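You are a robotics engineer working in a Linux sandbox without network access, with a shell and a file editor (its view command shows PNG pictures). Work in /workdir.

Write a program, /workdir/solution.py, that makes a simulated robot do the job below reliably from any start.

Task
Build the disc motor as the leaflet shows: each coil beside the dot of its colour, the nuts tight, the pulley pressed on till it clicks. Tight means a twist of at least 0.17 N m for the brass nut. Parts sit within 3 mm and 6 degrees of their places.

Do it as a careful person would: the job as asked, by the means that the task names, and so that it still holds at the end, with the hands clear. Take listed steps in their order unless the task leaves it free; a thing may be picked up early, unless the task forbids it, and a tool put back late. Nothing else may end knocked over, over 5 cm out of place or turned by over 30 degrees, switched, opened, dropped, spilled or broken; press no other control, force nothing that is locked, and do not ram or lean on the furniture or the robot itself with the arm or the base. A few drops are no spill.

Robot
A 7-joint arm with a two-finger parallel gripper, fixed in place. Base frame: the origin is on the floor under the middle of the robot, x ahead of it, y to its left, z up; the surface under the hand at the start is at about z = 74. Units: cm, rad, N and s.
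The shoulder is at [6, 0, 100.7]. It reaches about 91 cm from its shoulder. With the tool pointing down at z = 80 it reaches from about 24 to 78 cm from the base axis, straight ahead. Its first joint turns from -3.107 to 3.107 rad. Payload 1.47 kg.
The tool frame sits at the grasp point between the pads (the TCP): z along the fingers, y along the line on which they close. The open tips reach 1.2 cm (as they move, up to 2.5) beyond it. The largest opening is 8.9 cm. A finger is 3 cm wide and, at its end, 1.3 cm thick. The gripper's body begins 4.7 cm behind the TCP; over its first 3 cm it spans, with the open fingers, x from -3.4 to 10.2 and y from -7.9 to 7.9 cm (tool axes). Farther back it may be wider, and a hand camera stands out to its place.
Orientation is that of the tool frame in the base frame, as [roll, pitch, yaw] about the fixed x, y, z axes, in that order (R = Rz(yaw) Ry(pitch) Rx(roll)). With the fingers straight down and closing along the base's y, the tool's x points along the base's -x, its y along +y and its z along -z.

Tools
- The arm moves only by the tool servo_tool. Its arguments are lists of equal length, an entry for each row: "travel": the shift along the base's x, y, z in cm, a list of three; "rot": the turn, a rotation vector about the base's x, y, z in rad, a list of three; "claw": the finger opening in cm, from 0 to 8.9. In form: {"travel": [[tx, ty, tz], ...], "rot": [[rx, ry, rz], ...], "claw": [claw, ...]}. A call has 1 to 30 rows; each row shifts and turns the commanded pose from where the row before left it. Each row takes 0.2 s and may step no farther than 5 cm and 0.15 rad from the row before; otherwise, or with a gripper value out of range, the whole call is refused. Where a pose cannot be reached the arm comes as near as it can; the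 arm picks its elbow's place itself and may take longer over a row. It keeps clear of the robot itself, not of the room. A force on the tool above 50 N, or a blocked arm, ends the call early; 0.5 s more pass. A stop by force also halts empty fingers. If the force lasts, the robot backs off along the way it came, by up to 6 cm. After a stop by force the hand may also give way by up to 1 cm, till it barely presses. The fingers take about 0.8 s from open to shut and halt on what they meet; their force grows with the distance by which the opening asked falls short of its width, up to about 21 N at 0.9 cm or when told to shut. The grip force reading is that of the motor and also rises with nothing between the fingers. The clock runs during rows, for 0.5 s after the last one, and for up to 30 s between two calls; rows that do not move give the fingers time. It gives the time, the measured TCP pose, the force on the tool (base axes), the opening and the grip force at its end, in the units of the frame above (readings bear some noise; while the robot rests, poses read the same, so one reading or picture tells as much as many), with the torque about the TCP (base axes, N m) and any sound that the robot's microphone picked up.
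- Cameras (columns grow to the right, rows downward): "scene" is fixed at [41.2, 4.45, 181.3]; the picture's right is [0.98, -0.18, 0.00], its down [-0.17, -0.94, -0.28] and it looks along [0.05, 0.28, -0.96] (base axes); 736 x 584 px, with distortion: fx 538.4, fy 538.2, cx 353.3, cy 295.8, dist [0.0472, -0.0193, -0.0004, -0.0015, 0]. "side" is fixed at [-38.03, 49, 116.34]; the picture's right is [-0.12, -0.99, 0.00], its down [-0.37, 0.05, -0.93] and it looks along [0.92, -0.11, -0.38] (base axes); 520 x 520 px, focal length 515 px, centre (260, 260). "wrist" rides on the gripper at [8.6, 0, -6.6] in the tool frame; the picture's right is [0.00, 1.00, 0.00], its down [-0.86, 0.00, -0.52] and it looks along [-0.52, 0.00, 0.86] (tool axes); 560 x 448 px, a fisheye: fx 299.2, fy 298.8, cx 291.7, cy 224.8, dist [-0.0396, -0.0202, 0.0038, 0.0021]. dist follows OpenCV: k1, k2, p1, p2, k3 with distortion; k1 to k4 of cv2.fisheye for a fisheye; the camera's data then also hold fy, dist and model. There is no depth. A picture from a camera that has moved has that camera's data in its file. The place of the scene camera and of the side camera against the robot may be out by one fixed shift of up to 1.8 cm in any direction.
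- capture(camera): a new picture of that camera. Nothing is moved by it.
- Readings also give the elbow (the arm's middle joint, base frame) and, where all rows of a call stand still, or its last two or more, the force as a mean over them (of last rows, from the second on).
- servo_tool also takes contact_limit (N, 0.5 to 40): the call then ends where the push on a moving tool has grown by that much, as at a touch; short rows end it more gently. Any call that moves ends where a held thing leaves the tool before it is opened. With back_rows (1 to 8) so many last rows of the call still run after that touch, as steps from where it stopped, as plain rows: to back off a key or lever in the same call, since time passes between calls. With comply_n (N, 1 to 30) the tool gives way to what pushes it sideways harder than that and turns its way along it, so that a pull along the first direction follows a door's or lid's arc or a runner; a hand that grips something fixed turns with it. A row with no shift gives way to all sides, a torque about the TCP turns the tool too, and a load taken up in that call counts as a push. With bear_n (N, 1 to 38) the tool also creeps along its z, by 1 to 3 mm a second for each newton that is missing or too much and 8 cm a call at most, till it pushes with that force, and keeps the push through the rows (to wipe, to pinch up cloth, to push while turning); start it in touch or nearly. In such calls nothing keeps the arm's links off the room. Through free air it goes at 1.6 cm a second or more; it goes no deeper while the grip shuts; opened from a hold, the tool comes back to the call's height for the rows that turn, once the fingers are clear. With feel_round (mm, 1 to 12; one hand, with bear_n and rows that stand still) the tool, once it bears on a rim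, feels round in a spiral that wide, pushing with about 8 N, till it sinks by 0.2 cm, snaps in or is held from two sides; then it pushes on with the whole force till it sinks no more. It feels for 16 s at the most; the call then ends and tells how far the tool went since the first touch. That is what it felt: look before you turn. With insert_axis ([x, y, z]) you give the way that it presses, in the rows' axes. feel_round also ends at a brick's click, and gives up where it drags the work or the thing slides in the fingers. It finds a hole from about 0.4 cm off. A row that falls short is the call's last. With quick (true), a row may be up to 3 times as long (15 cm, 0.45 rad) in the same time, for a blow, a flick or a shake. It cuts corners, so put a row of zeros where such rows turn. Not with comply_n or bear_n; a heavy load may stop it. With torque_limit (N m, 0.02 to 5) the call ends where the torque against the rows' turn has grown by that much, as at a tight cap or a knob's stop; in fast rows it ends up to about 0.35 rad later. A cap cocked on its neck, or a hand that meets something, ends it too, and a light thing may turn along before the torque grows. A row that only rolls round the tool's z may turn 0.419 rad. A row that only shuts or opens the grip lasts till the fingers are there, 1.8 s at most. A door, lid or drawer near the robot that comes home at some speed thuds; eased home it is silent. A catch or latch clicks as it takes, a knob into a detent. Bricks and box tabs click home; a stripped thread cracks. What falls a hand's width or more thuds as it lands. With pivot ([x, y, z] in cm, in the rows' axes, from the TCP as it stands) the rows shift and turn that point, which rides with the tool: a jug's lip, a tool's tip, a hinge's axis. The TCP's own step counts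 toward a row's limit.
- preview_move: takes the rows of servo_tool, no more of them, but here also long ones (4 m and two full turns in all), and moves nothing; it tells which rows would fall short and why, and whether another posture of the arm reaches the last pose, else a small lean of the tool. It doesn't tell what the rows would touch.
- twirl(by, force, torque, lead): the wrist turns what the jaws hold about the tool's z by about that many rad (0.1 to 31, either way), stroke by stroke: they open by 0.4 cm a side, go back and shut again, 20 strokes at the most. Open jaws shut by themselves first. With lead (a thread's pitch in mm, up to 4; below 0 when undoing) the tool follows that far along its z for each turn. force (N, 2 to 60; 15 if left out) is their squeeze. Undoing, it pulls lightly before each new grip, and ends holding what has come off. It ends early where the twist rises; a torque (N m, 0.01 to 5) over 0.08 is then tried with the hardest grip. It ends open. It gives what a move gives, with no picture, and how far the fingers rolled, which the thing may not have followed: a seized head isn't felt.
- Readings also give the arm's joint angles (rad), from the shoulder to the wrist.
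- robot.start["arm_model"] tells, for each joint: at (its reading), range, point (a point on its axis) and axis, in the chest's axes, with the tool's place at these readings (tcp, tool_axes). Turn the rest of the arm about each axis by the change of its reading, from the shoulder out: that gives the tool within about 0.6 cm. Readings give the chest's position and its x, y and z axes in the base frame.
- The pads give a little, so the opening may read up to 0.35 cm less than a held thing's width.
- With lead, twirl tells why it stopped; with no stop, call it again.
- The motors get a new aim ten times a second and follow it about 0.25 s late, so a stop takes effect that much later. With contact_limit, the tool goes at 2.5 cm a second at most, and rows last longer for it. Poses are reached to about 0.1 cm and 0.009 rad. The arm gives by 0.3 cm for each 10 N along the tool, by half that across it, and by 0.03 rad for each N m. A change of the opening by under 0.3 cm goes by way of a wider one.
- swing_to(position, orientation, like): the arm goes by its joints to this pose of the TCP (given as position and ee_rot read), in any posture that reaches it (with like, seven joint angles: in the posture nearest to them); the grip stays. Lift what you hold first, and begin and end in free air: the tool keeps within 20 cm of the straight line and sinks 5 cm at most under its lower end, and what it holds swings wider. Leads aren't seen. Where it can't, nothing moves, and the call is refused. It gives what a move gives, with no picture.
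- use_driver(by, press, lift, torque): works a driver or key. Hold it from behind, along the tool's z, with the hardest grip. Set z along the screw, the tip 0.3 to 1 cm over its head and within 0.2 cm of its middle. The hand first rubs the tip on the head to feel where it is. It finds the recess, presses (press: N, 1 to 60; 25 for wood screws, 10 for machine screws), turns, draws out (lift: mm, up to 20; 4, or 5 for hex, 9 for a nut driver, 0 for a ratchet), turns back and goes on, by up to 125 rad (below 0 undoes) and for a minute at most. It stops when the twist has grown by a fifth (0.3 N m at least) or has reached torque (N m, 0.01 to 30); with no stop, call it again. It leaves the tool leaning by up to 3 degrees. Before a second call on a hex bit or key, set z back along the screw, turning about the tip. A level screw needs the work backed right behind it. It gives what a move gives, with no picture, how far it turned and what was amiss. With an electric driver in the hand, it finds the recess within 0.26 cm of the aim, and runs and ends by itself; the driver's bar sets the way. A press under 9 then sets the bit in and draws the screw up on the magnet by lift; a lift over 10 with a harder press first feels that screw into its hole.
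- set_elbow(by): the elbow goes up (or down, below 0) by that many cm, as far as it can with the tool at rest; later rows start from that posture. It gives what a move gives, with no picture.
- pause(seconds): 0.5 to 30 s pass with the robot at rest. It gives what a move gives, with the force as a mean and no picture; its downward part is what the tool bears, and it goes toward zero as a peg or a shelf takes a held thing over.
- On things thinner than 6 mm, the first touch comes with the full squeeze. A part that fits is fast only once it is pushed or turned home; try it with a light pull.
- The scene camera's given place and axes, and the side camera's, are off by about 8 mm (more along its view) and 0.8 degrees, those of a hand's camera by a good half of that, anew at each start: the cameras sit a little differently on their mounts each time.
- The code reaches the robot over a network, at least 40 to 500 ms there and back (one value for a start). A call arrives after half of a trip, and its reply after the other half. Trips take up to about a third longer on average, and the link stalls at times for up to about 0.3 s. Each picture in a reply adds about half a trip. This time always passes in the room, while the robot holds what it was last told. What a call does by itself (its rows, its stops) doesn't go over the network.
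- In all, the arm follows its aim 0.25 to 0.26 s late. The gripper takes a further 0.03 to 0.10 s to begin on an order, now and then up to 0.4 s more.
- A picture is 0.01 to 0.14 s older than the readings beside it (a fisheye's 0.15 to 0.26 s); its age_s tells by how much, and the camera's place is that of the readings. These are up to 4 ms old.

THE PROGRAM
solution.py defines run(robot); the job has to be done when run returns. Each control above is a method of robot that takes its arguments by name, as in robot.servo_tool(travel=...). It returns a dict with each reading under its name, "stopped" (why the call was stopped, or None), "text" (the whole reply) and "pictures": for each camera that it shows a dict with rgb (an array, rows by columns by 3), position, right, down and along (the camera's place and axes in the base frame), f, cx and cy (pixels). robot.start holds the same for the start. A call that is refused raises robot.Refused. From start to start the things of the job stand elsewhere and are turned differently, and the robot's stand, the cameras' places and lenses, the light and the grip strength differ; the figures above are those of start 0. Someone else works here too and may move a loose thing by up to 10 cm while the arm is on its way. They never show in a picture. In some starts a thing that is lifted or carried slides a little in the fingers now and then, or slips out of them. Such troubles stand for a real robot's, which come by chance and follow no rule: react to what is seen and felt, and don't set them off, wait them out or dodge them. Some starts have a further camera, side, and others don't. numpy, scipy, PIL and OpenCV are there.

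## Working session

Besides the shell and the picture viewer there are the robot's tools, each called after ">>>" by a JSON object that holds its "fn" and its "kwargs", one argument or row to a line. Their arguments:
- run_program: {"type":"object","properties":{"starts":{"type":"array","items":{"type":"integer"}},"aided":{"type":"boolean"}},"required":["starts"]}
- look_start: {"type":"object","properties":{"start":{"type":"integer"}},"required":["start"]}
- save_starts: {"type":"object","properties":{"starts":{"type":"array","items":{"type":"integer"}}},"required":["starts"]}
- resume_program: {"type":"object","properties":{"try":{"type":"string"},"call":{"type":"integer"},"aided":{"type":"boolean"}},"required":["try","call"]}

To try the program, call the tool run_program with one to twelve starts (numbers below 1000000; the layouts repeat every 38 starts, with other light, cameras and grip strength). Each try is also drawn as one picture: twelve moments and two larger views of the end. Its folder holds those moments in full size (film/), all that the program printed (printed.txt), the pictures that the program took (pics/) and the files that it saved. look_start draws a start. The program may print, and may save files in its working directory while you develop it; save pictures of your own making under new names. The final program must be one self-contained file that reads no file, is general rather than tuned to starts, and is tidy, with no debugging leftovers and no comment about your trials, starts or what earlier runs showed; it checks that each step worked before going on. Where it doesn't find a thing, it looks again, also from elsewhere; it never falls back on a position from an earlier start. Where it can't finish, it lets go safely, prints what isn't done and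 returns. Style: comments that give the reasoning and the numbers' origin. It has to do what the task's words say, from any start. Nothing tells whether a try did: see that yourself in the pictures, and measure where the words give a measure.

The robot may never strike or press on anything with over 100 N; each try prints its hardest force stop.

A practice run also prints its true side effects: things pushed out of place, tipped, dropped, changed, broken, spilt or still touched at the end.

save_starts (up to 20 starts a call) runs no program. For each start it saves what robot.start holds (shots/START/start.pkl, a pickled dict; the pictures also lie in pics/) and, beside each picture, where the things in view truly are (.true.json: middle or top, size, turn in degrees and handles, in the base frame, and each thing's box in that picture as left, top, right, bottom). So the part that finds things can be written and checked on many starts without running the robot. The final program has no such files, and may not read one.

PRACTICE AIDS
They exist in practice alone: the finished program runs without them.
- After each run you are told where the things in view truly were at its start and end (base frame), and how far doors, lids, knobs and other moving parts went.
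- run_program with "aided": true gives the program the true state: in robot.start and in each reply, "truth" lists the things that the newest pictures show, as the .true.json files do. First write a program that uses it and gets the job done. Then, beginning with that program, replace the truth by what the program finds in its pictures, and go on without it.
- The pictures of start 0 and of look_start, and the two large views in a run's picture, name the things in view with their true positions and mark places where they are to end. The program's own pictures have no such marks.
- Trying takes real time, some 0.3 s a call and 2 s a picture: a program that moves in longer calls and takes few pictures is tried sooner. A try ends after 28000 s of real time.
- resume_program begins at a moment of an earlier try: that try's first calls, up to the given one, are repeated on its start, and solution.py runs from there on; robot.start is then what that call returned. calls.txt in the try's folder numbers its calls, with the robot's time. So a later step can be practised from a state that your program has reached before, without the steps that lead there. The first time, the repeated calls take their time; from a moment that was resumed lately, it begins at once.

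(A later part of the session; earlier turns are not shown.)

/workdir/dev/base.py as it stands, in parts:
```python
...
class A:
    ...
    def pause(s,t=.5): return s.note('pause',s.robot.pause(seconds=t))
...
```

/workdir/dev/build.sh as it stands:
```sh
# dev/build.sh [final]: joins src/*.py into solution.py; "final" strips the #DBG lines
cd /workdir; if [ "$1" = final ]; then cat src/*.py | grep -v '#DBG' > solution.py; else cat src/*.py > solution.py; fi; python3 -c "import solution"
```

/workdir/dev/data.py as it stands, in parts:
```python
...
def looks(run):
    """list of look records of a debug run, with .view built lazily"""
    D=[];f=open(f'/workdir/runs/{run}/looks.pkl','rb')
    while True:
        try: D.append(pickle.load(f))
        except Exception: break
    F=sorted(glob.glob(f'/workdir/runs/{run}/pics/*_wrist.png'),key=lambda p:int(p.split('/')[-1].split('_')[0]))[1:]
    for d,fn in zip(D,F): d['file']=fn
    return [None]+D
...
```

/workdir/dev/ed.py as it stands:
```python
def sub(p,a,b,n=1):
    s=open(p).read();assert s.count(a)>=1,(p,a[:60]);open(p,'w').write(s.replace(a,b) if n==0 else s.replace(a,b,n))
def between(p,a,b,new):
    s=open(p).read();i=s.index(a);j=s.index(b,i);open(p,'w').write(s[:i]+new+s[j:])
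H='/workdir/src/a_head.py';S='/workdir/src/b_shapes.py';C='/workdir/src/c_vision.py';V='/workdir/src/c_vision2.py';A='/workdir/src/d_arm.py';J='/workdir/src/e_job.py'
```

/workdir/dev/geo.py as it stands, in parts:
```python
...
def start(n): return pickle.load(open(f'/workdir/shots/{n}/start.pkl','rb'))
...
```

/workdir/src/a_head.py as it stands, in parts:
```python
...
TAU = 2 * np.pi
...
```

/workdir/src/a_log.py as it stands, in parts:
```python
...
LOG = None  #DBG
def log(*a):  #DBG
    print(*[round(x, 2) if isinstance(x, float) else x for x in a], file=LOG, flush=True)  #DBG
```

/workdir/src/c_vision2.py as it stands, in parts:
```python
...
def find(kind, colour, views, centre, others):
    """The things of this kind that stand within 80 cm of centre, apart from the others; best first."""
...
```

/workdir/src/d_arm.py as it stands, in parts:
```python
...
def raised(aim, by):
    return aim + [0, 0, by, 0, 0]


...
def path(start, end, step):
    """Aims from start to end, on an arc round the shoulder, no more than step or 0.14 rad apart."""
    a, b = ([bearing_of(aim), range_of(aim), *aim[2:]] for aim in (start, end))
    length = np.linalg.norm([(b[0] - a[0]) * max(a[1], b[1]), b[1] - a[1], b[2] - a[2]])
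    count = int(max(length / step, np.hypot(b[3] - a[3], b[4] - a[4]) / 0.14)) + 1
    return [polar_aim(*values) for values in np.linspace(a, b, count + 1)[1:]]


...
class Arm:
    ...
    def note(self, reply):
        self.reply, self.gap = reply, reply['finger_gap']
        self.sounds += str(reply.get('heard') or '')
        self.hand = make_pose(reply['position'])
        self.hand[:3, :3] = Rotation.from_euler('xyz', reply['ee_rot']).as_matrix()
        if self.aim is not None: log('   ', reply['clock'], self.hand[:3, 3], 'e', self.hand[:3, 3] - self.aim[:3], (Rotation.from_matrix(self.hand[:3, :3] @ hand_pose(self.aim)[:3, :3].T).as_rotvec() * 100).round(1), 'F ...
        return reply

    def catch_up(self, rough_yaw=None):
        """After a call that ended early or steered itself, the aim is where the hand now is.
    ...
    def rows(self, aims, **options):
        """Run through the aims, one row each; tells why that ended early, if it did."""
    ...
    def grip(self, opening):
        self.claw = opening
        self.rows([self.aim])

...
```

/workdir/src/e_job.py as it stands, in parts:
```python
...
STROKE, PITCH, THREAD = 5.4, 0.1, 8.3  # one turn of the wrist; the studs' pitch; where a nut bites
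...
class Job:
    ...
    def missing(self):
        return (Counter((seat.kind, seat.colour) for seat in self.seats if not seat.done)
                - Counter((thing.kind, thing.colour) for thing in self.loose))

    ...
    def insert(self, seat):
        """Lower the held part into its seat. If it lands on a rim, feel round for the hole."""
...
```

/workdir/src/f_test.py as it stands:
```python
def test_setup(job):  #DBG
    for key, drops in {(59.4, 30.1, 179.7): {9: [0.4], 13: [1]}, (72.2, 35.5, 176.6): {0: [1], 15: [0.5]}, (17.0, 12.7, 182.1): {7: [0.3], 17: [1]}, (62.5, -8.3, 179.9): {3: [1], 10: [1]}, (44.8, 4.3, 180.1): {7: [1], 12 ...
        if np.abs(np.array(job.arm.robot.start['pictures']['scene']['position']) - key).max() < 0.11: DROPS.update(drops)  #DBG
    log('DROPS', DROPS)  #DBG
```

View /workdir/v/a.png

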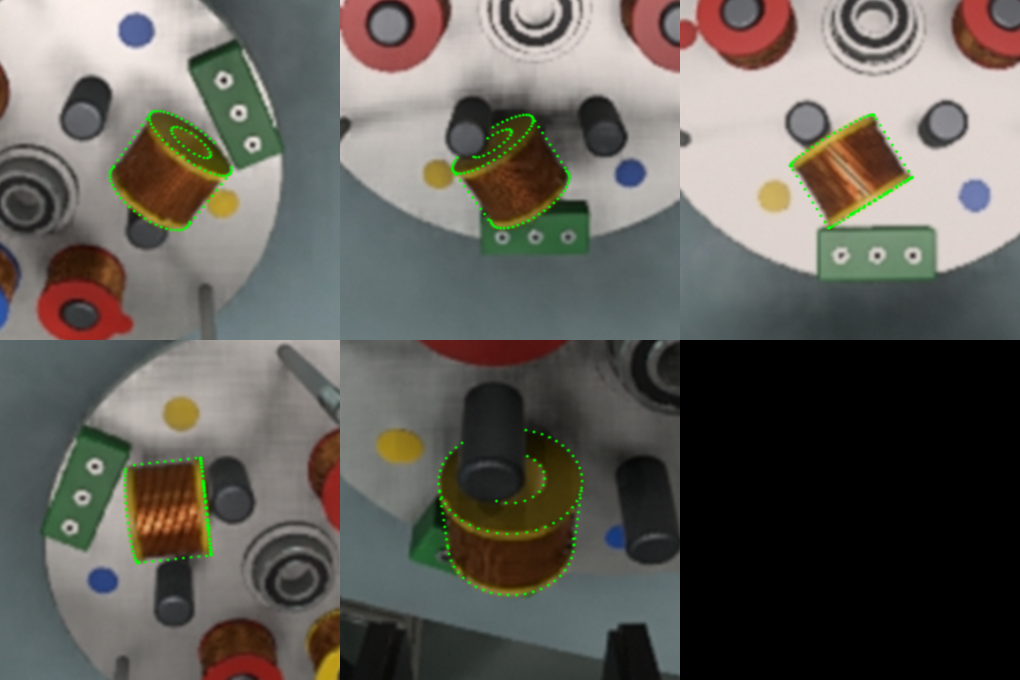

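```bash
cd /workdir && g() { grep -nE "^(SEAT|HUNT|EXAMINED|TROUBLE|plan |hover|SET|lowered|felt|SHORT|REFUSED)" runs/017_start$1/log.txt | sed -E 's/array\(|\)|\(//g; s/  */ /g; s/\[ /[/g; s/([0-9]\.[0-9]{2})[0-9]+/\1/g' | cut -c1-150; }; g 24 | awk '/SEAT rotor/{p=1} p' | head -120
```

```text
643:SEAT rotor None
644:plan rotor [3.66, 5.0, [56.66, 12.62, 77.48, 0.24, 0. ], 2.8, 4.2]
653:hover rotor 0.67 0.64 [0. 0.03 0. ]
663:TROUBLE TEST DROP at 894.4
712:HUNT rotor None [0.17, 0.17, [47.8, 30.2, 80.8], 0.17, 0.16, [46.6, 31.8, 80.8], 0.17, 0.16, [48.6, 32.2, 80.4], 0.17, 0.16, [46.2, 30.2, 82. ], 0
736:EXAMINED rotor 0.69 0.15 [47.67 31.67 79.6 ] lean 0.23
737:HUNT sleeve None []
760:HUNT sleeve None [0.18, 0.08, [43. , 19. , 85.6], 0.16, 0.06, [42.2, 18.6, 83.6], 0.12, 0.05, [41.4, 20.2, 85.6], 0.12, 0.04, [40.6, 18.6, 82. ], 
808:EXAMINED sleeve 0.13 0.12 [35.26 17.25 81.57] lean 21.24
809:SEAT rotor None
817:SEAT sleeve None
818:plan sleeve [3.66, 1.91, [33.58, 37.49, 79.7 , 0.94, 0. ], 1.6, 3.0]
827:hover sleeve 0.71 0.71 [-0.01 -0.01 0. ]
843:lowered -0.02
850:SEAT sleeve None
851:plan sleeve [1.96, 2.31, [47.87, 62.11, 79.73, 0.98, 0.2 ], 1.6, 3.0]
860:hover sleeve 0.73 0.61 [0.01 -0.05 0. ]
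877:lowered -0.0
884:SEAT sleeve None
885:TROUBLE no sleeve was found at 1216.7
931:HUNT sleeve None []
953:HUNT sleeve None [0.17, 0.06, [43. , 19.4, 85.6], 0.15, 0.05, [42.2, 18.6, 83.6], 0.12, 0.04, [40.6, 18.6, 82. ], 0.1, 0.04, [41.4, 20.6, 85.6], 0
1018:EXAMINED sleeve 0.11 0.15 [34.49 14.75 82.25] lean 26.67
1019:TROUBLE no sleeve was found at 1414.6
1084:SHORT ['out of reach, approached as far as the arm can: row 10 row 10: the arm is stretched; short by 0.6 cm and 0.12 rad']
1090:EXAMINED sleeve 0.6 0.75 [54.39 67.24 76.6 ] lean 0.0
1091:SEAT sleeve None
1092:plan sleeve [1.32, 1.61, [53.38, 66.69, 79.6 , 0.5 , 0.8 ], 1.6, 3.0]
1096:SHORT ['out of reach, approached as far as the arm can: row 5 row 5: the arm is stretched; short by 0.8 cm and 0.14 rad']
1098:SHORT ['out of reach, approached as far as the arm can: row 1 row 1: the arm is stretched; short by 0.6 cm and 0.10 rad']
1099:TROUBLE the arm was stopped on its way out of reach at 1529.2
1145:SEAT sleeve None
1146:plan sleeve [1.32, 1.61, [53.38, 66.69, 79.6 , 0.5 , 0.8 ], 1.6, 3.0]
1155:hover sleeve 0.47 0.38 [-0.04 -0.04 0. ]
1166:TROUBLE TEST DROP at 1620.9
1213:HUNT sleeve None [0.47, 0.27, [60.6, 35.9, 74.8], 0.4, 0.24, [60.2, 35. , 74.4], 0.28, 0.17, [60.2, 35. , 76.4], 0.27, 0.15, [60.2, 37. , 74.4], 
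1237:EXAMINED sleeve 0.58 0.60 [60.54 36.14 74.82] lean 89.64
1238:SEAT sleeve None
1239:plan sleeve [4.54, 0.28, [60.5 , 35.74, 76.67, 1.46, 0. ], 1.6, 3.0]
1248:hover sleeve 0.54 0.54 [-0. 0. 0.]
1255:SET DOWN sleeve [51.86 14.18 74. ] 1.57, 0.00
1291:EXAMINED sleeve 0.67 0.61 [51.78 14.15 74.76] lean 89.75
1292:plan sleeve [6.41, 0.73, [49.37, 13.39, 76.75, 0.3 , 1.02], 1.6, 3.0]
1303:hover sleeve 0.62 0.54 [-0.05 -0.02 0. ]
1325:lowered 5.12
1327:felt -0.08
1334:SEAT bearing plate None
1335:plan plate [3.66, 5.0, [70.18, 21.79, 76.99, 0.33, 0. ], 4.0, 5.4]
1343:hover plate 0.43 0.43 [-0.05 0.02 0. ]
1358:lowered -0.01
1365:SEAT upper bearing None
1366:plan bearing [3.66, 4.96, [26.78, 47.32, 77.13, 1.16, 0. ], 2.8, 4.2]
1375:hover bearing 0.48 0.48 [-0. -0.02 0. ]
1390:lowered 0.28
1405:SEAT nut None
1406:plan nut [3.66, 3.31, [66.16, 5.86, 77.39, 0.1 , 0. ], 2.5, 3.9]
1414:hover nut 0.66 0.55 [-0.04 0.06 0. ]
1431:lowered -0.01
1468:SEAT nut None
1469:plan nut [3.66, 5.0, [60.59, 0.66, 77.39, 0.01, 0. ], 2.5, 3.9]
1479:hover nut 0.62 0.53 [-0.06 0.04 0. ]
1497:lowered -0.01
1561:TROUBLE the nut did not get tight at 2344.7
1603:HUNT nut None [0.44, 0.44, [40.2, 34.2, 83.2], 0.19, 0.19, [39.8, 34.2, 85.2], 0.07, 0.07, [40.2, 32.6, 82. ], 0.07, 0.07, [40.2, 35.4, 81.6], 0.
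1627:EXAMINED nut 0.64 0.66 [39.9 33.98 82.68] lean 1.94
1628:SEAT nut None
1629:plan nut [3.17, 1.28, [39.87, 34. , 85.07, 3.49, 0. ], 2.5, 3.9]
1637:hover nut 0.51 0.44 [0.05 -0.01 0. ]
1681:SEAT nut None
1682:plan nut [3.66, 5.0, [72.34, 1.37, 77.39, 0.02, 0. ], 2.5, 3.9]
1691:hover nut 0.66 0.6 [-0.02 0.04 0. ]
1708:lowered 0.02
1771:TROUBLE the nut did not get tight at 2856.8
1812:HUNT nut None [0.46, 0.45, [48.9, 23.4, 83.6], 0.2, 0.19, [50.1, 23.8, 82. ], 0.16, 0.15, [49.3, 23.4, 85.6], 0.09, 0.08, [48.5, 25. , 82.4], 0.0
1836:EXAMINED nut 0.64 0.66 [49.29 23.71 82.67] lean 2.23
1837:SEAT nut None
1838:plan nut [3.16, 1.27, [49.31, 23.68, 85.06, 3.2 , 0. ], 2.5, 3.9]
1846:hover nut 0.55 0.31 [-0.06 0.1 0. ]
1885:SEAT pulley None
1886:plan pulley [3.66, 1.98, [37.24, 43.98, 76.74, 0.95, 0. ], 3.4, 4.8]
1895:hover pulley 0.55 0.48 [0.05 -0.01 0. ]
1904:TROUBLE the pulley slipped out of the fingers at 3114.2
1968:EXAMINED pulley 0.72 0.96 [40.28 42.1 74.79] lean 0.0
1969:SEAT pulley None
1970:plan pulley [3.56, 1.73, [40.28, 42.1 , 76.74, 1.94, 0. ], 3.4, 4.8]
1978:hover pulley 0.59 0.54 [0. 0.06 0. ]
1993:lowered -0.04
```

```bash
cd /workdir && sed -n 1515,1561p runs/017_start24/log.txt | sed -E 's/ e \[[^]]*\] \[/ [/; s/ q \[[^]]*\]//; s/  */ /g; s/\[ /[/g' | cut -c1-190 | grep -vE "g 3\.[0-9]+ *$"; echo; sed -n 1640,1680p runs/017_start24/log.txt | sed -E 's/ e \[[^]]*\] \[/ [/; s/ q \[[^]]*\]//; s/  */ /g; s/\[ /[/g' | cut -c1-190| grep -vE "g 3\.[0-9]+ *$"; grep -E "^find sleeve" runs/017_start24/log.txt
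```

```text
 2177.4 [39.98 33.97 85.28] [0.4 -0.5 0.1] F [0.1 0. 0.2] g 2.5 
 2181.1 [39.96 34.02 85.22] [0.5 -0.6 -0. ] F [0.1 2.6 0.4] g 2.5 
 2187.6 [39.94 33.97 85.04] [0.2 -0.1 0.3] F [-0.6 -0.8 0.6] g 2.43 
 2191.7 [39.93 33.97 84.96] [0.4 -0.2 3.8] F [-0.5 0.2 0.1] g 2.43 stopped in row 14: the torque grew by the amount asked; the commanded pose is now the measured one 
 2226.9 [39.91 33.97 84.93] [-0. -0.4 0.2] F [0.5 -2. 0.5] g 2.48 
 2228.4 [39.92 33.98 84.9 ] [-0.1 -0.6 -93.4] F [-1.1 -0.3 -0.4] g 2.48 stopped in row 3: the torque grew by the amount asked; the commanded pose is now the measured one 
 2243.0 [39.9 33.96 84.93] [0.4 -0.1 -0.5] F [-0.1 -2.1 0.9] g 2.49 
 2244.4 [39.89 33.96 84.9 ] [0.3 -0. -89.7] F [-0.6 -1.1 0.1] g 2.49 stopped in row 3: the torque grew by the amount asked; the commanded pose is now the measured one 
 2258.9 [39.92 33.97 84.9 ] [0.3 0.2 -0.6] F [-0.1 -0.4 -0.4] g 2.47 
 2260.5 [39.94 33.96 84.74] [-0. 0.4 -139.8] F [1.2 0.2 0.2] g 2.47 stopped in row 4: the torque grew by the amount asked; the commanded pose is now the measured one 
 2275.5 [39.99 34.02 84.75] [-0.5 -0.2 -0.1] F [0.2 -1.3 1.4] g 2.49 
 2276.9 [39.96 34. 84.68] [-0.6 -0.4 -90.1] F [-0.6 -1.6 0.5] g 2.49 stopped in row 3: the torque grew by the amount asked; the commanded pose is now the measured one 
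 2291.8 [39.97 33.98 84.74] [-0. -0.3 0. ] F [-1.1 1. 0.5] g 2.44 
 2293.2 [39.96 33.98 84.65] [0.4 -0.5 -90.7] F [0.4 1.5 -0.6] g 2.49 stopped in row 3: the torque grew by the amount asked; the commanded pose is now the measured one 
 2316.9 [39.97 33.97 84.61] [-0.2 -0.1 0.2] F [0.2 -0.9 0.6] g 2.45 
 2318.2 [39.94 33.96 84.58] [-0.1 -0.1 -88.7] F [-0.5 -0.6 0. ] g 2.45 stopped in row 3: the torque grew by the amount asked; the commanded pose is now the measured one 
 2332.2 [39.86 33.95 84.6 ] [-0.1 -0. 0.1] F [-0.4 -1.6 1.3] g 2.43 
 2333.5 [39.83 33.94 84.59] [0.1 -0.2 -88.2] F [-1.3 -0.5 0.4] g 2.43 stopped in row 2: the torque grew by the amount asked; the commanded pose is now the measured one 
TROUBLE the nut did not get tight at 2344.7

 2471.9 [40.01 34.01 85.06] [-0.5 0.3 -0.2] F [0. 0. 0.7] g 2.46 
look 248
gripped 0.4 [0.01 0.01 0. ] in hand [0.06 0.01 3.38]
 2474.1 [40.02 34. 85. ] [0.1 -0.3 -92.5] F [0.6 -0.8 -0.1] g 2.48 stopped in row 3: the torque grew by the amount asked; the commanded pose is now the measured one 
 2488.7 [39.97 33.98 85.07] [0.3 -0.2 -0.3] F [-0.1 1.3 -0.2] g 2.46 
 2490.9 [39.99 33.88 85.01] [0.5 0.5 -193.5] F [0.6 -1.3 0.5] g 2.46 stopped in row 4: the torque grew by the amount asked; the commanded pose is now the measured one 
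 2506.1 [39.71 33.9 85.04] [0.4 -0.2 0.3] F [0.1 2.1 0.4] g 2.43 
 2507.4 [39.74 33.92 85.03] [0.4 -0.3 -89.8] F [0.4 2.3 -0.3] g 2.43 stopped in row 3: the torque grew by the amount asked; the commanded pose is now the measured one 
 2530.1 [39.81 33.9 84.97] [0.1 0.2 -0.4] F [1.3 -2.3 0.3] g 2.43 
 2531.5 [39.79 33.9 84.94] [-0.1 0.2 -93. ] F [-1.3 -2.5 -0.5] g 2.43 stopped in row 3: the torque grew by the amount asked; the commanded pose is now the measured one 
 2544.9 [39.91 33.99 84.97] [-0.5 -0.2 -0.5] F [0.5 -4. 1.1] g 2.44 
 2546.4 [39.95 34.01 84.94] [-0.5 -0.5 -91.6] F [-0.5 -0.7 0.1] g 2.44 stopped in row 3: the torque grew by the amount asked; the commanded pose is now the measured one 
 2561.0 [39.87 33.95 84.92] [0.2 -0.7 -0.2] F [0.3 1. -0.7] g 2.43 
 2562.4 [39.91 33.96 84.92] [0.6 -0.7 -89. ] F [2.5 0.2 -0.5] g 2.43 stopped in row 3: the torque grew by the amount asked; the commanded pose is now the measured one 
 2591.8 [39.93 33.96 84.83] [0.2 0.3 -0. ] F [1. -2. 0.6] g 2.38 
 2593.2 [39.9 33.96 84.83] [-0.2 0.1 -90.4] F [0.1 -1.4 1.3] g 2.44 stopped in row 3: the torque grew by the amount asked; the commanded pose is now the measured one 
 2604.6 [39.93 33.97 84.83] [0.1 0. -0.2] F [-0.2 -0.2 0.3] g 3.77 the twist at the wrist rose to the torque asked for 
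look 249
stator 0.54 stator False [-0.02 -0. 0. ] 0.09
VERIFY nut 0.54 [-0.02 0.02 0. ]
find sleeve None [0.6, 0.56] [0.16]
find sleeve None [] []
find sleeve None [] [0.17, 0.18]
find sleeve None [] [0.16, 0.17]
find sleeve None [0.43] [0.16]
find sleeve None [] []
```

```bash
cd /workdir && sed -n 1518,1530p runs/017_start24/log.txt | sed -E 's/ e \[[^]]*\] \[/ [/; s/ q \[[^]]*\]//; s/  */ /g; s/\[ /[/g' | cut -c1-220; echo; grep -h -B1 -E "^ +[0-9.]+ .* g 3\.[67][0-9]" runs/017_start24/log.txt | grep -E "g 3\.[67][0-9]" | sed -E 's/ e \[[^]]*\] \[/ [/; s/ q \[[^]]*\]//; s/  */ /g; s/\[ /[/g' | cut -c1-200 | head -30; grep -n twirl runs/017_start24/calls.txt | head -4; for s in 15 16 17 20 23 24 26 27 28 29; do python3 -c "
import re,sys
L=open('runs/017_start$s/calls.txt').read();print($s,L.count('twirl'),end='; ')"; done
```

```text
 2181.1 [39.96 34.02 85.22] [0.5 -0.6 -0. ] F [0.1 2.6 0.4] g 2.5 
 2182.4 [39.83 33.9 85.07] [0.4 -0.3 0.2] F [0.4 -0.5 0.1] g 3.39 
 2186.1 [39.92 34. 85.07] [0.3 -0.3 0.5] F [0. -0.1 -0.4] g 3.39 
 2187.6 [39.94 33.97 85.04] [0.2 -0.1 0.3] F [-0.6 -0.8 0.6] g 2.43 
 2191.7 [39.93 33.97 84.96] [0.4 -0.2 3.8] F [-0.5 0.2 0.1] g 2.43 stopped in row 14: the torque grew by the amount asked; the commanded pose is now the measured one 
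 2220.2 [39.91 34.04 84.96] [-0.6 -0.3 50.8] F [0.5 0.6 0.5] g 3.74 
 2221.9 [39.9 34.04 84.96] [0.1 -0.4 0. ] F [-0.5 -0.4 0.1] g 3.38 
 2225.6 [39.91 34.03 84.95] [-0. -0.4 0.3] F [-0.2 0.7 0.6] g 3.38 
 2226.9 [39.91 33.97 84.93] [-0. -0.4 0.2] F [0.5 -2. 0.5] g 2.48 
 2228.4 [39.92 33.98 84.9 ] [-0.1 -0.6 -93.4] F [-1.1 -0.3 -0.4] g 2.48 stopped in row 3: the torque grew by the amount asked; the commanded pose is now the measured one 
 2236.8 [39.92 34.02 84.9 ] [-0.3 -0.2 -149.5] F [-0.1 -0.2 0.2] g 3.81 
 2238.1 [39.92 34.02 84.9 ] [-0.1 0.1 -0. ] F [0.5 -0.2 0. ] g 3.41 
 2241.7 [39.86 34.03 84.89] [0.4 -0.1 -0.2] F [0.1 -0.1 1.2] g 3.41 

 352.9 [50.52 28.39 79.55] [0. -0.1 -0. ] F [-1.2 -0.4 -0.3] g 3.79 
 354.6 [50.55 28.31 82.61] [0.1 -0. -0. ] F [-0.4 -0.7 -0.4] g 3.79 
 356.1 [50.54 28.3 82.58] [0. -0.1 -0. ] F [-1.1 -0.4 -0.4] g 3.79 
 674.6 [51.69 32.47 79.57] [-0.1 -0.1 -0. ] F [-0.9 -0.4 0.4] g 3.71 
 676.3 [51.64 32.45 82.55] [-0.1 -0.1 -0. ] F [-0.1 0.6 -0.1] g 3.71 
 677.8 [51.65 32.46 82.53] [-0.1 -0.1 -0. ] F [0.3 0.1 0.4] g 3.71 
 832.8 [46.17 27.44 79.53] [0.1 -0. -0. ] F [-0.1 -1. 0.1] g 3.75 
 834.6 [46.28 27.44 82.63] [0.1 -0. -0. ] F [-0.6 -0.4 -0.7] g 3.75 
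 836.0 [46.29 27.43 82.61] [0.1 -0. -0. ] F [-0.1 0.5 0.2] g 3.75 
 2082.7 [53.43 37.1 84.97] [-0.2 0. -19.7] F [0.9 0.2 0.7] g 3.76 the twist at the wrist rose to the torque asked for 
 2083.9 [53.43 37.1 84.97] [-0.2 0.1 -0. ] F [-0.2 0.9 0.2] g 3.76 
 2085.6 [53.42 36.98 88.02] [-0.1 -0.2 -0. ] F [-0.3 -0.2 -0.1] g 3.76 
 2087.0 [53.42 36.98 88. ] [-0.2 0.1 -0. ] F [0.5 0.6 -0.2] g 3.76 
 2220.2 [39.91 34.04 84.96] [-0.6 -0.3 50.8] F [0.5 0.6 0.5] g 3.74 
 2252.8 [39.93 33.97 84.89] [0. -0. -150.1] F [0. 0.8 0.8] g 3.78 
 2268.9 [39.93 34.1 84.78] [-0.4 -0.1 -149.9] F [0.4 0. 1. ] g 3.79 
 2285.3 [39.95 33.98 84.66] [-0.6 -0.4 -149.7] F [0.2 0.7 -0.6] g 3.74 
 2310.1 [39.93 33.99 84.69] [0.2 0.8 -156.6] F [0.4 0.4 0.5] g 3.76 
 2325.4 [39.9 33.99 84.55] [-0. -0.2 -149.5] F [0.1 0.5 0.2] g 3.74 
 2341.3 [39.91 34.02 84.58] [-0.4 -0.4 -149.9] F [0.1 0.3 -0.7] g 3.79 
 2482.6 [39.97 33.99 85.05] [0.1 0.1 -150.1] F [0.2 0.2 -0.6] g 3.79 
 2499.3 [39.81 33.8 85.04] [0.4 0.2 -150. ] F [0.4 -0.4 -0.2] g 3.79 
 2524.0 [39.73 33.98 85.03] [0.1 -0.2 -96.1] F [-0.3 0.2 -0.4] g 3.76 
 2538.7 [39.84 34.14 84.91] [-0.5 -0. -149.9] F [-0.1 0.4 -0.2] g 3.77 
 2554.8 [39.89 33.98 84.94] [-0.5 -0.2 -150.1] F [0.6 0.2 -0.3] g 3.75 
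 2585.8 [39.85 34.03 84.88] [0.9 -0.8 -158. ] F [-0.9 0.2 0.5] g 3.75 
 2604.6 [39.93 33.97 84.83] [0.1 0. -0.2] F [-0.2 -0.2 0.3] g 3.77 the twist at the wrist rose to the torque asked for 
 2605.7 [39.93 33.97 84.83] [0.1 0. -0. ] F [-0.4 -0.4 0.2] g 3.77 
 2607.5 [39.94 33.98 87.9 ] [0.1 -0.2 -0. ] F [-0.3 -0.6 -0.9] g 3.77 
 2608.9 [39.95 33.99 87.93] [0.1 0. -0. ] F [0.5 0.3 -0.3] g 3.77 
995:995 2082.7 s twirl
1044:1044 2220.2 s twirl
1049:1049 2236.8 s twirl
1054:1054 2252.8 s twirl
15 0; 16 4; 17 0; 20 3; 23 3; 24 29; 26 0; 27 0; 28 4; 29 3; 
```

```bash
cd /workdir && ls runs/017_start24; sed -n 1036,1050p runs/017_start24/calls.txt; grep -h "finger_force\|grip force" runs/00[3-8]*/printed.txt | head -5; grep -h -i -A3 "twirl\|twist" runs/007_start0/printed.txt runs/008_start0/printed.txt | cut -c1-400 | head -30; for r in runs/01[367]_*; do python3 - $r <<'E'
import sys,re
L=open(sys.argv[1]+'/log.txt').read().split('\n')
o=[]
for i,l in enumerate(L):
    if 'torque asked for' in l or 'twist at the wrist' in l:
        t=float(l.split()[0])-float(L[i-1].split()[0]);r=re.search(r'\] \[([^\]]*)\] F',l).group(1).split()[2];o.append(f'{t:.0f}s/{float(r):.0f}')
if o: print(sys.argv[1][5:],' '.join(o),end=' | ')
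E
done
```

```text
calls.txt
film
film.png
log.txt
looks.pkl
pics
printed.txt
solution.py
1036 2172.6 s servo_tool
1037 2176.1 s servo_tool
1038 2177.4 s servo_tool
1039 2181.1 s servo_tool
1040 2182.4 s servo_tool
1041 2186.1 s servo_tool
1042 2187.6 s servo_tool
1043 2191.7 s servo_tool
1044 2220.2 s twirl
1045 2221.9 s servo_tool
1046 2225.6 s servo_tool
1047 2226.9 s servo_tool
1048 2228.4 s servo_tool
1049 2236.8 s twirl
1050 2238.1 s servo_tool
finger_force: 0.0
chest axes: [[1.0, 0.0, -0.0001], [0.0, 1.0, 0.0], [0.0001, 0.0, 1.0]] [] ['stopped', 'text', 'clock', 'position', 'ee_rot', 'force', 'wrist_torque', 'finger_gap', 'finger_force', 'joint angles', 'elbow', "joints allow a turn about the tool's z of", 'chest position', 'chest axes', 'truth', 'pictures']
finger_force: 0.0
chest axes: [[1.0, 0.0, 0.0], [0.0, 1.0, 0.0], [0.0, 0.0, 1.0]] [] ['stopped', 'text', 'clock', 'position', 'ee_rot', 'force', 'wrist_torque', 'finger_gap', 'finger_force', 'joint angles', 'elbow', 'out of reach, approached as far as the arm can', "joints allow a turn about the tool's z of", 'chest position', 'chest axes', 'truth', 'pictures']
finger_force: 0.2
013_start10 12s/-62 12s/-59 12s/-62 | 013_start11 12s/-26 18s/80 | 013_start12 19s/38 20s/90 20s/88 | 013_start2 20s/41 20s/94 19s/52 | 013_start3 14s/-71 19s/80 18s/73 | 013_start33 20s/2 21s/24 | 013_start5 20s/88 18s/71 11s/-19 | 013_start6 12s/-21 13s/-8 12s/-26 | 013_start7 12s/-32 18s/65 18s/82 | 013_start8 19s/83 12s/-27 20s/84 | 013_start9 18s/-30 18s/72 12s/-30 | 016_start1 12s/-29 12s/-57 12s/-45 11s/-7 12s/-52 | 016_start13 12s/-18 18s/51 18s/81 | 016_start19 18s/76 18s/-34 12s/-17 | 016_start21 13s/-14 18s/78 13s/43 | 016_start25 18s/-31 12s/-46 14s/-18 | 016_start34 11s/-18 18s/-52 12s/-19 | 017_start16 11s/-3 19s/68 14s/50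 | 017_start20 19s/76 12s/-28 13s/-6 | 017_start23 18s/84 12s/-23 12s/-41 | 017_start24 12s/-20 11s/-0 13s/-48 | 017_start28 18s/80 12s/-23 18s/76 12s/-37 | 017_start29 11s/-12 12s/-23 12s/-21 | 
```

```bash
cd /workdir && cat > solution.py <<'E'
import numpy as np
def run(robot):
    def show(t,r): print(t,r['clock'],'z',r['position'][2],'yaw',r['ee_rot'][2],'T',r['wrist_torque'][2],'g',r['finger_gap'],'f',r['finger_force'],'q7',r['joint angles'][6],r['stopped'],r.get('heard',''))
    def turn(a,n,claw,**k): return robot.servo_tool(travel=[[0,0,0]]*n,rot=[[0,0,a/n]]*n,claw=[claw]*n,**k)
    show('start',robot.start)
    turn(0,1,3.4);turn(4.5,12,3.4);show('shut',turn(0,1,0))
    for i in range(10): show('step',turn(-0.15,3,0))
    show('pause',robot.pause(seconds=1))
    turn(0,1,3.4);turn(1.5,5,3.4);show('shut',turn(0,1,0))
    for lim in (0.15,0.19,0.22,0.25):
        show(f'lim{lim}',turn(-0.6,12,0,torque_limit=lim));show('pause',robot.pause(seconds=0.6))
        turn(0,1,3.4);turn(0.3,2,3.4);show('shut',turn(0,1,0))
    for k in (dict(torque=0.24),dict(torque=0.2),dict(torque=0.24,force=60),dict(torque=0.18)):
        r=robot.twirl(by=1.0,lead=1,**k);show(str(k),r);print('   ',[l for l in r['text'].split('\n') if not l.startswith(('chest','elbow','joint','position','ee_rot','force','finger_','clock','wrist_t'))])
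        turn(1.0,4,3.4);turn(0,1,0)
    turn(0,1,4)
E
```

```text
(no output)
```

>>> {"fn": "resume_program", "kwargs": {
  "try": "017_start24",
  "call": 1043
}}

```text
start 24: the program ran to its end; ended at 2309 s after 50 calls; force stops 0; side effects: none; picture: runs/018_start24/film.png
truly, at the start (base frame, cm): stator plate middle [47.6, 31.6, 78.5], turned -47.0 degrees; red pole coil middle [29.8, 33.7, 75.2], turned 22.0 degrees; yellow pole coil middle [20.2, 40.9, 75.2], turned -71.0 degrees; blue pole coil middle [9.6, 52.3, 75.2], turned -146.0 degrees; red pole coil middle [24.6, 36.7, 75.2], turned 114.0 degrees; yellow pole coil middle [39.7, 49.2, 75.2], turned -46.0 degrees; blue pole coil middle [20.0, 50.3, 75.2], turned 55.0 degrees; ball bearing middle [36.3, 54.1, 74.6], turned 47.0 degrees; ball bearing middle [26.8, 47.3, 74.6], turned 4.0 degrees; motor shaft middle [46.8, 52.2, 78.2], turned -45.0 degrees; rotor disc middle [56.7, 12.7, 75.0], turned -40.0 degrees; spacer sleeve middle [47.9, 62.2, 76.6], turned -18.0 degrees; spacer sleeve middle [54.4, 67.2, 76.6], turned 163.0 degrees; spacer sleeve middle [33.6, 37.5, 76.6], turned 19.0 degrees; bearing plate middle [71.6, 23.2, 74.6], turned -45.0 degrees; brass nut middle [60.6, 0.7, 75.0], turned -159.0 degrees
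truly, at the end (base frame, cm): stator plate middle [47.5, 31.6, 78.5], turned -47.0 degrees; red pole coil middle [50.6, 28.4, 77.0], turned -62.0 degrees; yellow pole coil middle [43.2, 30.6, 77.0], turned -41.0 degrees; blue pole coil middle [46.2, 27.4, 77.0], turned 112.0 degrees; red pole coil middle [44.6, 34.8, 77.0], turned 179.0 degrees; yellow pole coil middle [51.8, 32.6, 77.0], turned -82.0 degrees; blue pole coil middle [48.8, 35.8, 77.0], turned -30.0 degrees; ball bearing middle [47.6, 31.6, 76.4], turned 21.0 degrees; ball bearing middle [26.9, 47.2, 74.6], turned 23.0 degrees; motor shaft middle [47.6, 31.6, 80.0], turned -61.0 degrees; rotor disc middle [47.5, 31.6, 79.6], turned -15.0 degrees; spacer sleeve middle [39.9, 33.9, 78.4], turned 100.0 degrees; spacer sleeve middle [65.3, 42.9, 74.8], turned 36.0 degrees; spacer sleeve middle [53.4, 37.1, 78.4], turned 4.0 degrees; bearing plate middle [49.0, 32.9, 81.5], turned -47.0 degrees; brass nut middle [60.7, 2.4, 75.1], turned -173.0 degrees
start 2202.8 z 84.89 yaw -0.698 T 0.02 g 0.53 f 18.9 q7 2.34 None 
shut 2209.2 z 84.91 yaw -2.48 T 0.0 g 0.55 f 19.9 q7 -2.161 None 
step 2210.7 z 84.91 yaw -2.625 T 0.02 g 0.55 f 19.4 q7 -2.016 None 
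step 2212.2 z 84.9 yaw -2.773 T 0.05 g 0.55 f 19.7 q7 -1.866 None 
step 2213.8 z 84.9 yaw -2.929 T 0.01 g 0.55 f 19.3 q7 -1.71 None 
step 2215.3 z 84.9 yaw -3.079 T -0.04 g 0.55 f 19.3 q7 -1.56 None 
step 2216.8 z 84.89 yaw 3.056 T 0.05 g 0.55 f 19.3 q7 -1.414 None 
step 2218.3 z 84.89 yaw 2.906 T 0.03 g 0.55 f 19.5 q7 -1.262 None 
step 2219.9 z 84.9 yaw 2.758 T 0.0 g 0.55 f 19.3 q7 -1.114 None 
step 2221.4 z 84.91 yaw 2.606 T -0.03 g 0.55 f 19.6 q7 -0.963 None 
step 2223.0 z 84.9 yaw 2.454 T 0.0 g 0.55 f 19.6 q7 -0.813 None 
step 2224.5 z 84.9 yaw 2.305 T 0.03 g 0.55 f 19.7 q7 -0.663 None 
pause 2226.4 z 84.9 yaw 2.305 T 0.02 g 0.55 f 19.2 q7 -0.661 None 
shut 2231.4 z 84.92 yaw -2.478 T 0.01 g 0.56 f 19.7 q7 -2.162 None 
lim0.15 2234.7 z 84.92 yaw -3.077 T -0.02 g 0.56 f 19.0 q7 -1.562 None 
pause 2236.3 z 84.92 yaw -3.077 T -0.02 g 0.56 f 19.7 q7 -1.562 None 
shut 2240.9 z 84.91 yaw -2.777 T 0.01 g 0.55 f 19.5 q7 -1.864 None 
lim0.19 2244.3 z 84.91 yaw 2.911 T 0.03 g 0.55 f 19.7 q7 -1.267 None 
pause 2245.8 z 84.91 yaw 2.911 T 0.04 g 0.55 f 19.1 q7 -1.267 None 
shut 2250.3 z 84.91 yaw -3.077 T 0.0 g 0.58 f 19.3 q7 -1.562 None 
lim0.22 2253.6 z 84.9 yaw 2.611 T 0.02 g 0.58 f 19.2 q7 -0.967 None 
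pause 2255.1 z 84.9 yaw 2.611 T -0.03 g 0.58 f 19.6 q7 -0.967 None 
shut 2259.5 z 84.89 yaw 2.906 T 0.01 g 0.55 f 19.0 q7 -1.262 None 
lim0.25 2262.9 z 84.87 yaw 2.311 T -0.02 g 0.55 f 19.5 q7 -0.668 None 
pause 2264.4 z 84.87 yaw 2.311 T 0.01 g 0.55 f 19.3 q7 -0.667 None 
shut 2269.2 z 84.87 yaw 2.614 T 0.0 g 0.58 f 19.0 q7 -0.97 None 
{'torque': 0.24} 2275.4 z 84.83 yaw 1.609 T -0.03 g 1.31 f 0.1 q7 -0.047 None 
    ['mean force: [-0.71, 1.08, -0.41]', 'fingers rolled: 0.995', 'strokes: 1']
{'torque': 0.2} 2284.8 z 84.9 yaw 1.611 T 0.0 g 1.28 f 0.1 q7 -0.188 None 
    ['mean force: [-0.33, 0.67, -0.39]', 'fingers rolled: 0.995', 'strokes: 1']
{'torque': 0.24, 'force': 60} 2294.4 z 84.89 yaw 1.608 T -0.01 g 1.28 f 0.1 q7 -0.333 None 
    ['mean force: [-0.18, 0.57, -0.16]', 'fingers rolled: 0.995', 'strokes: 1']
{'torque': 0.18} 2304.0 z 84.87 yaw 1.609 T 0.01 g 1.28 f 0.0 q7 -0.443 None 
    ['mean force: [0.06, 0.23, -0.11]', 'fingers rolled: 0.995', 'strokes: 1']
```

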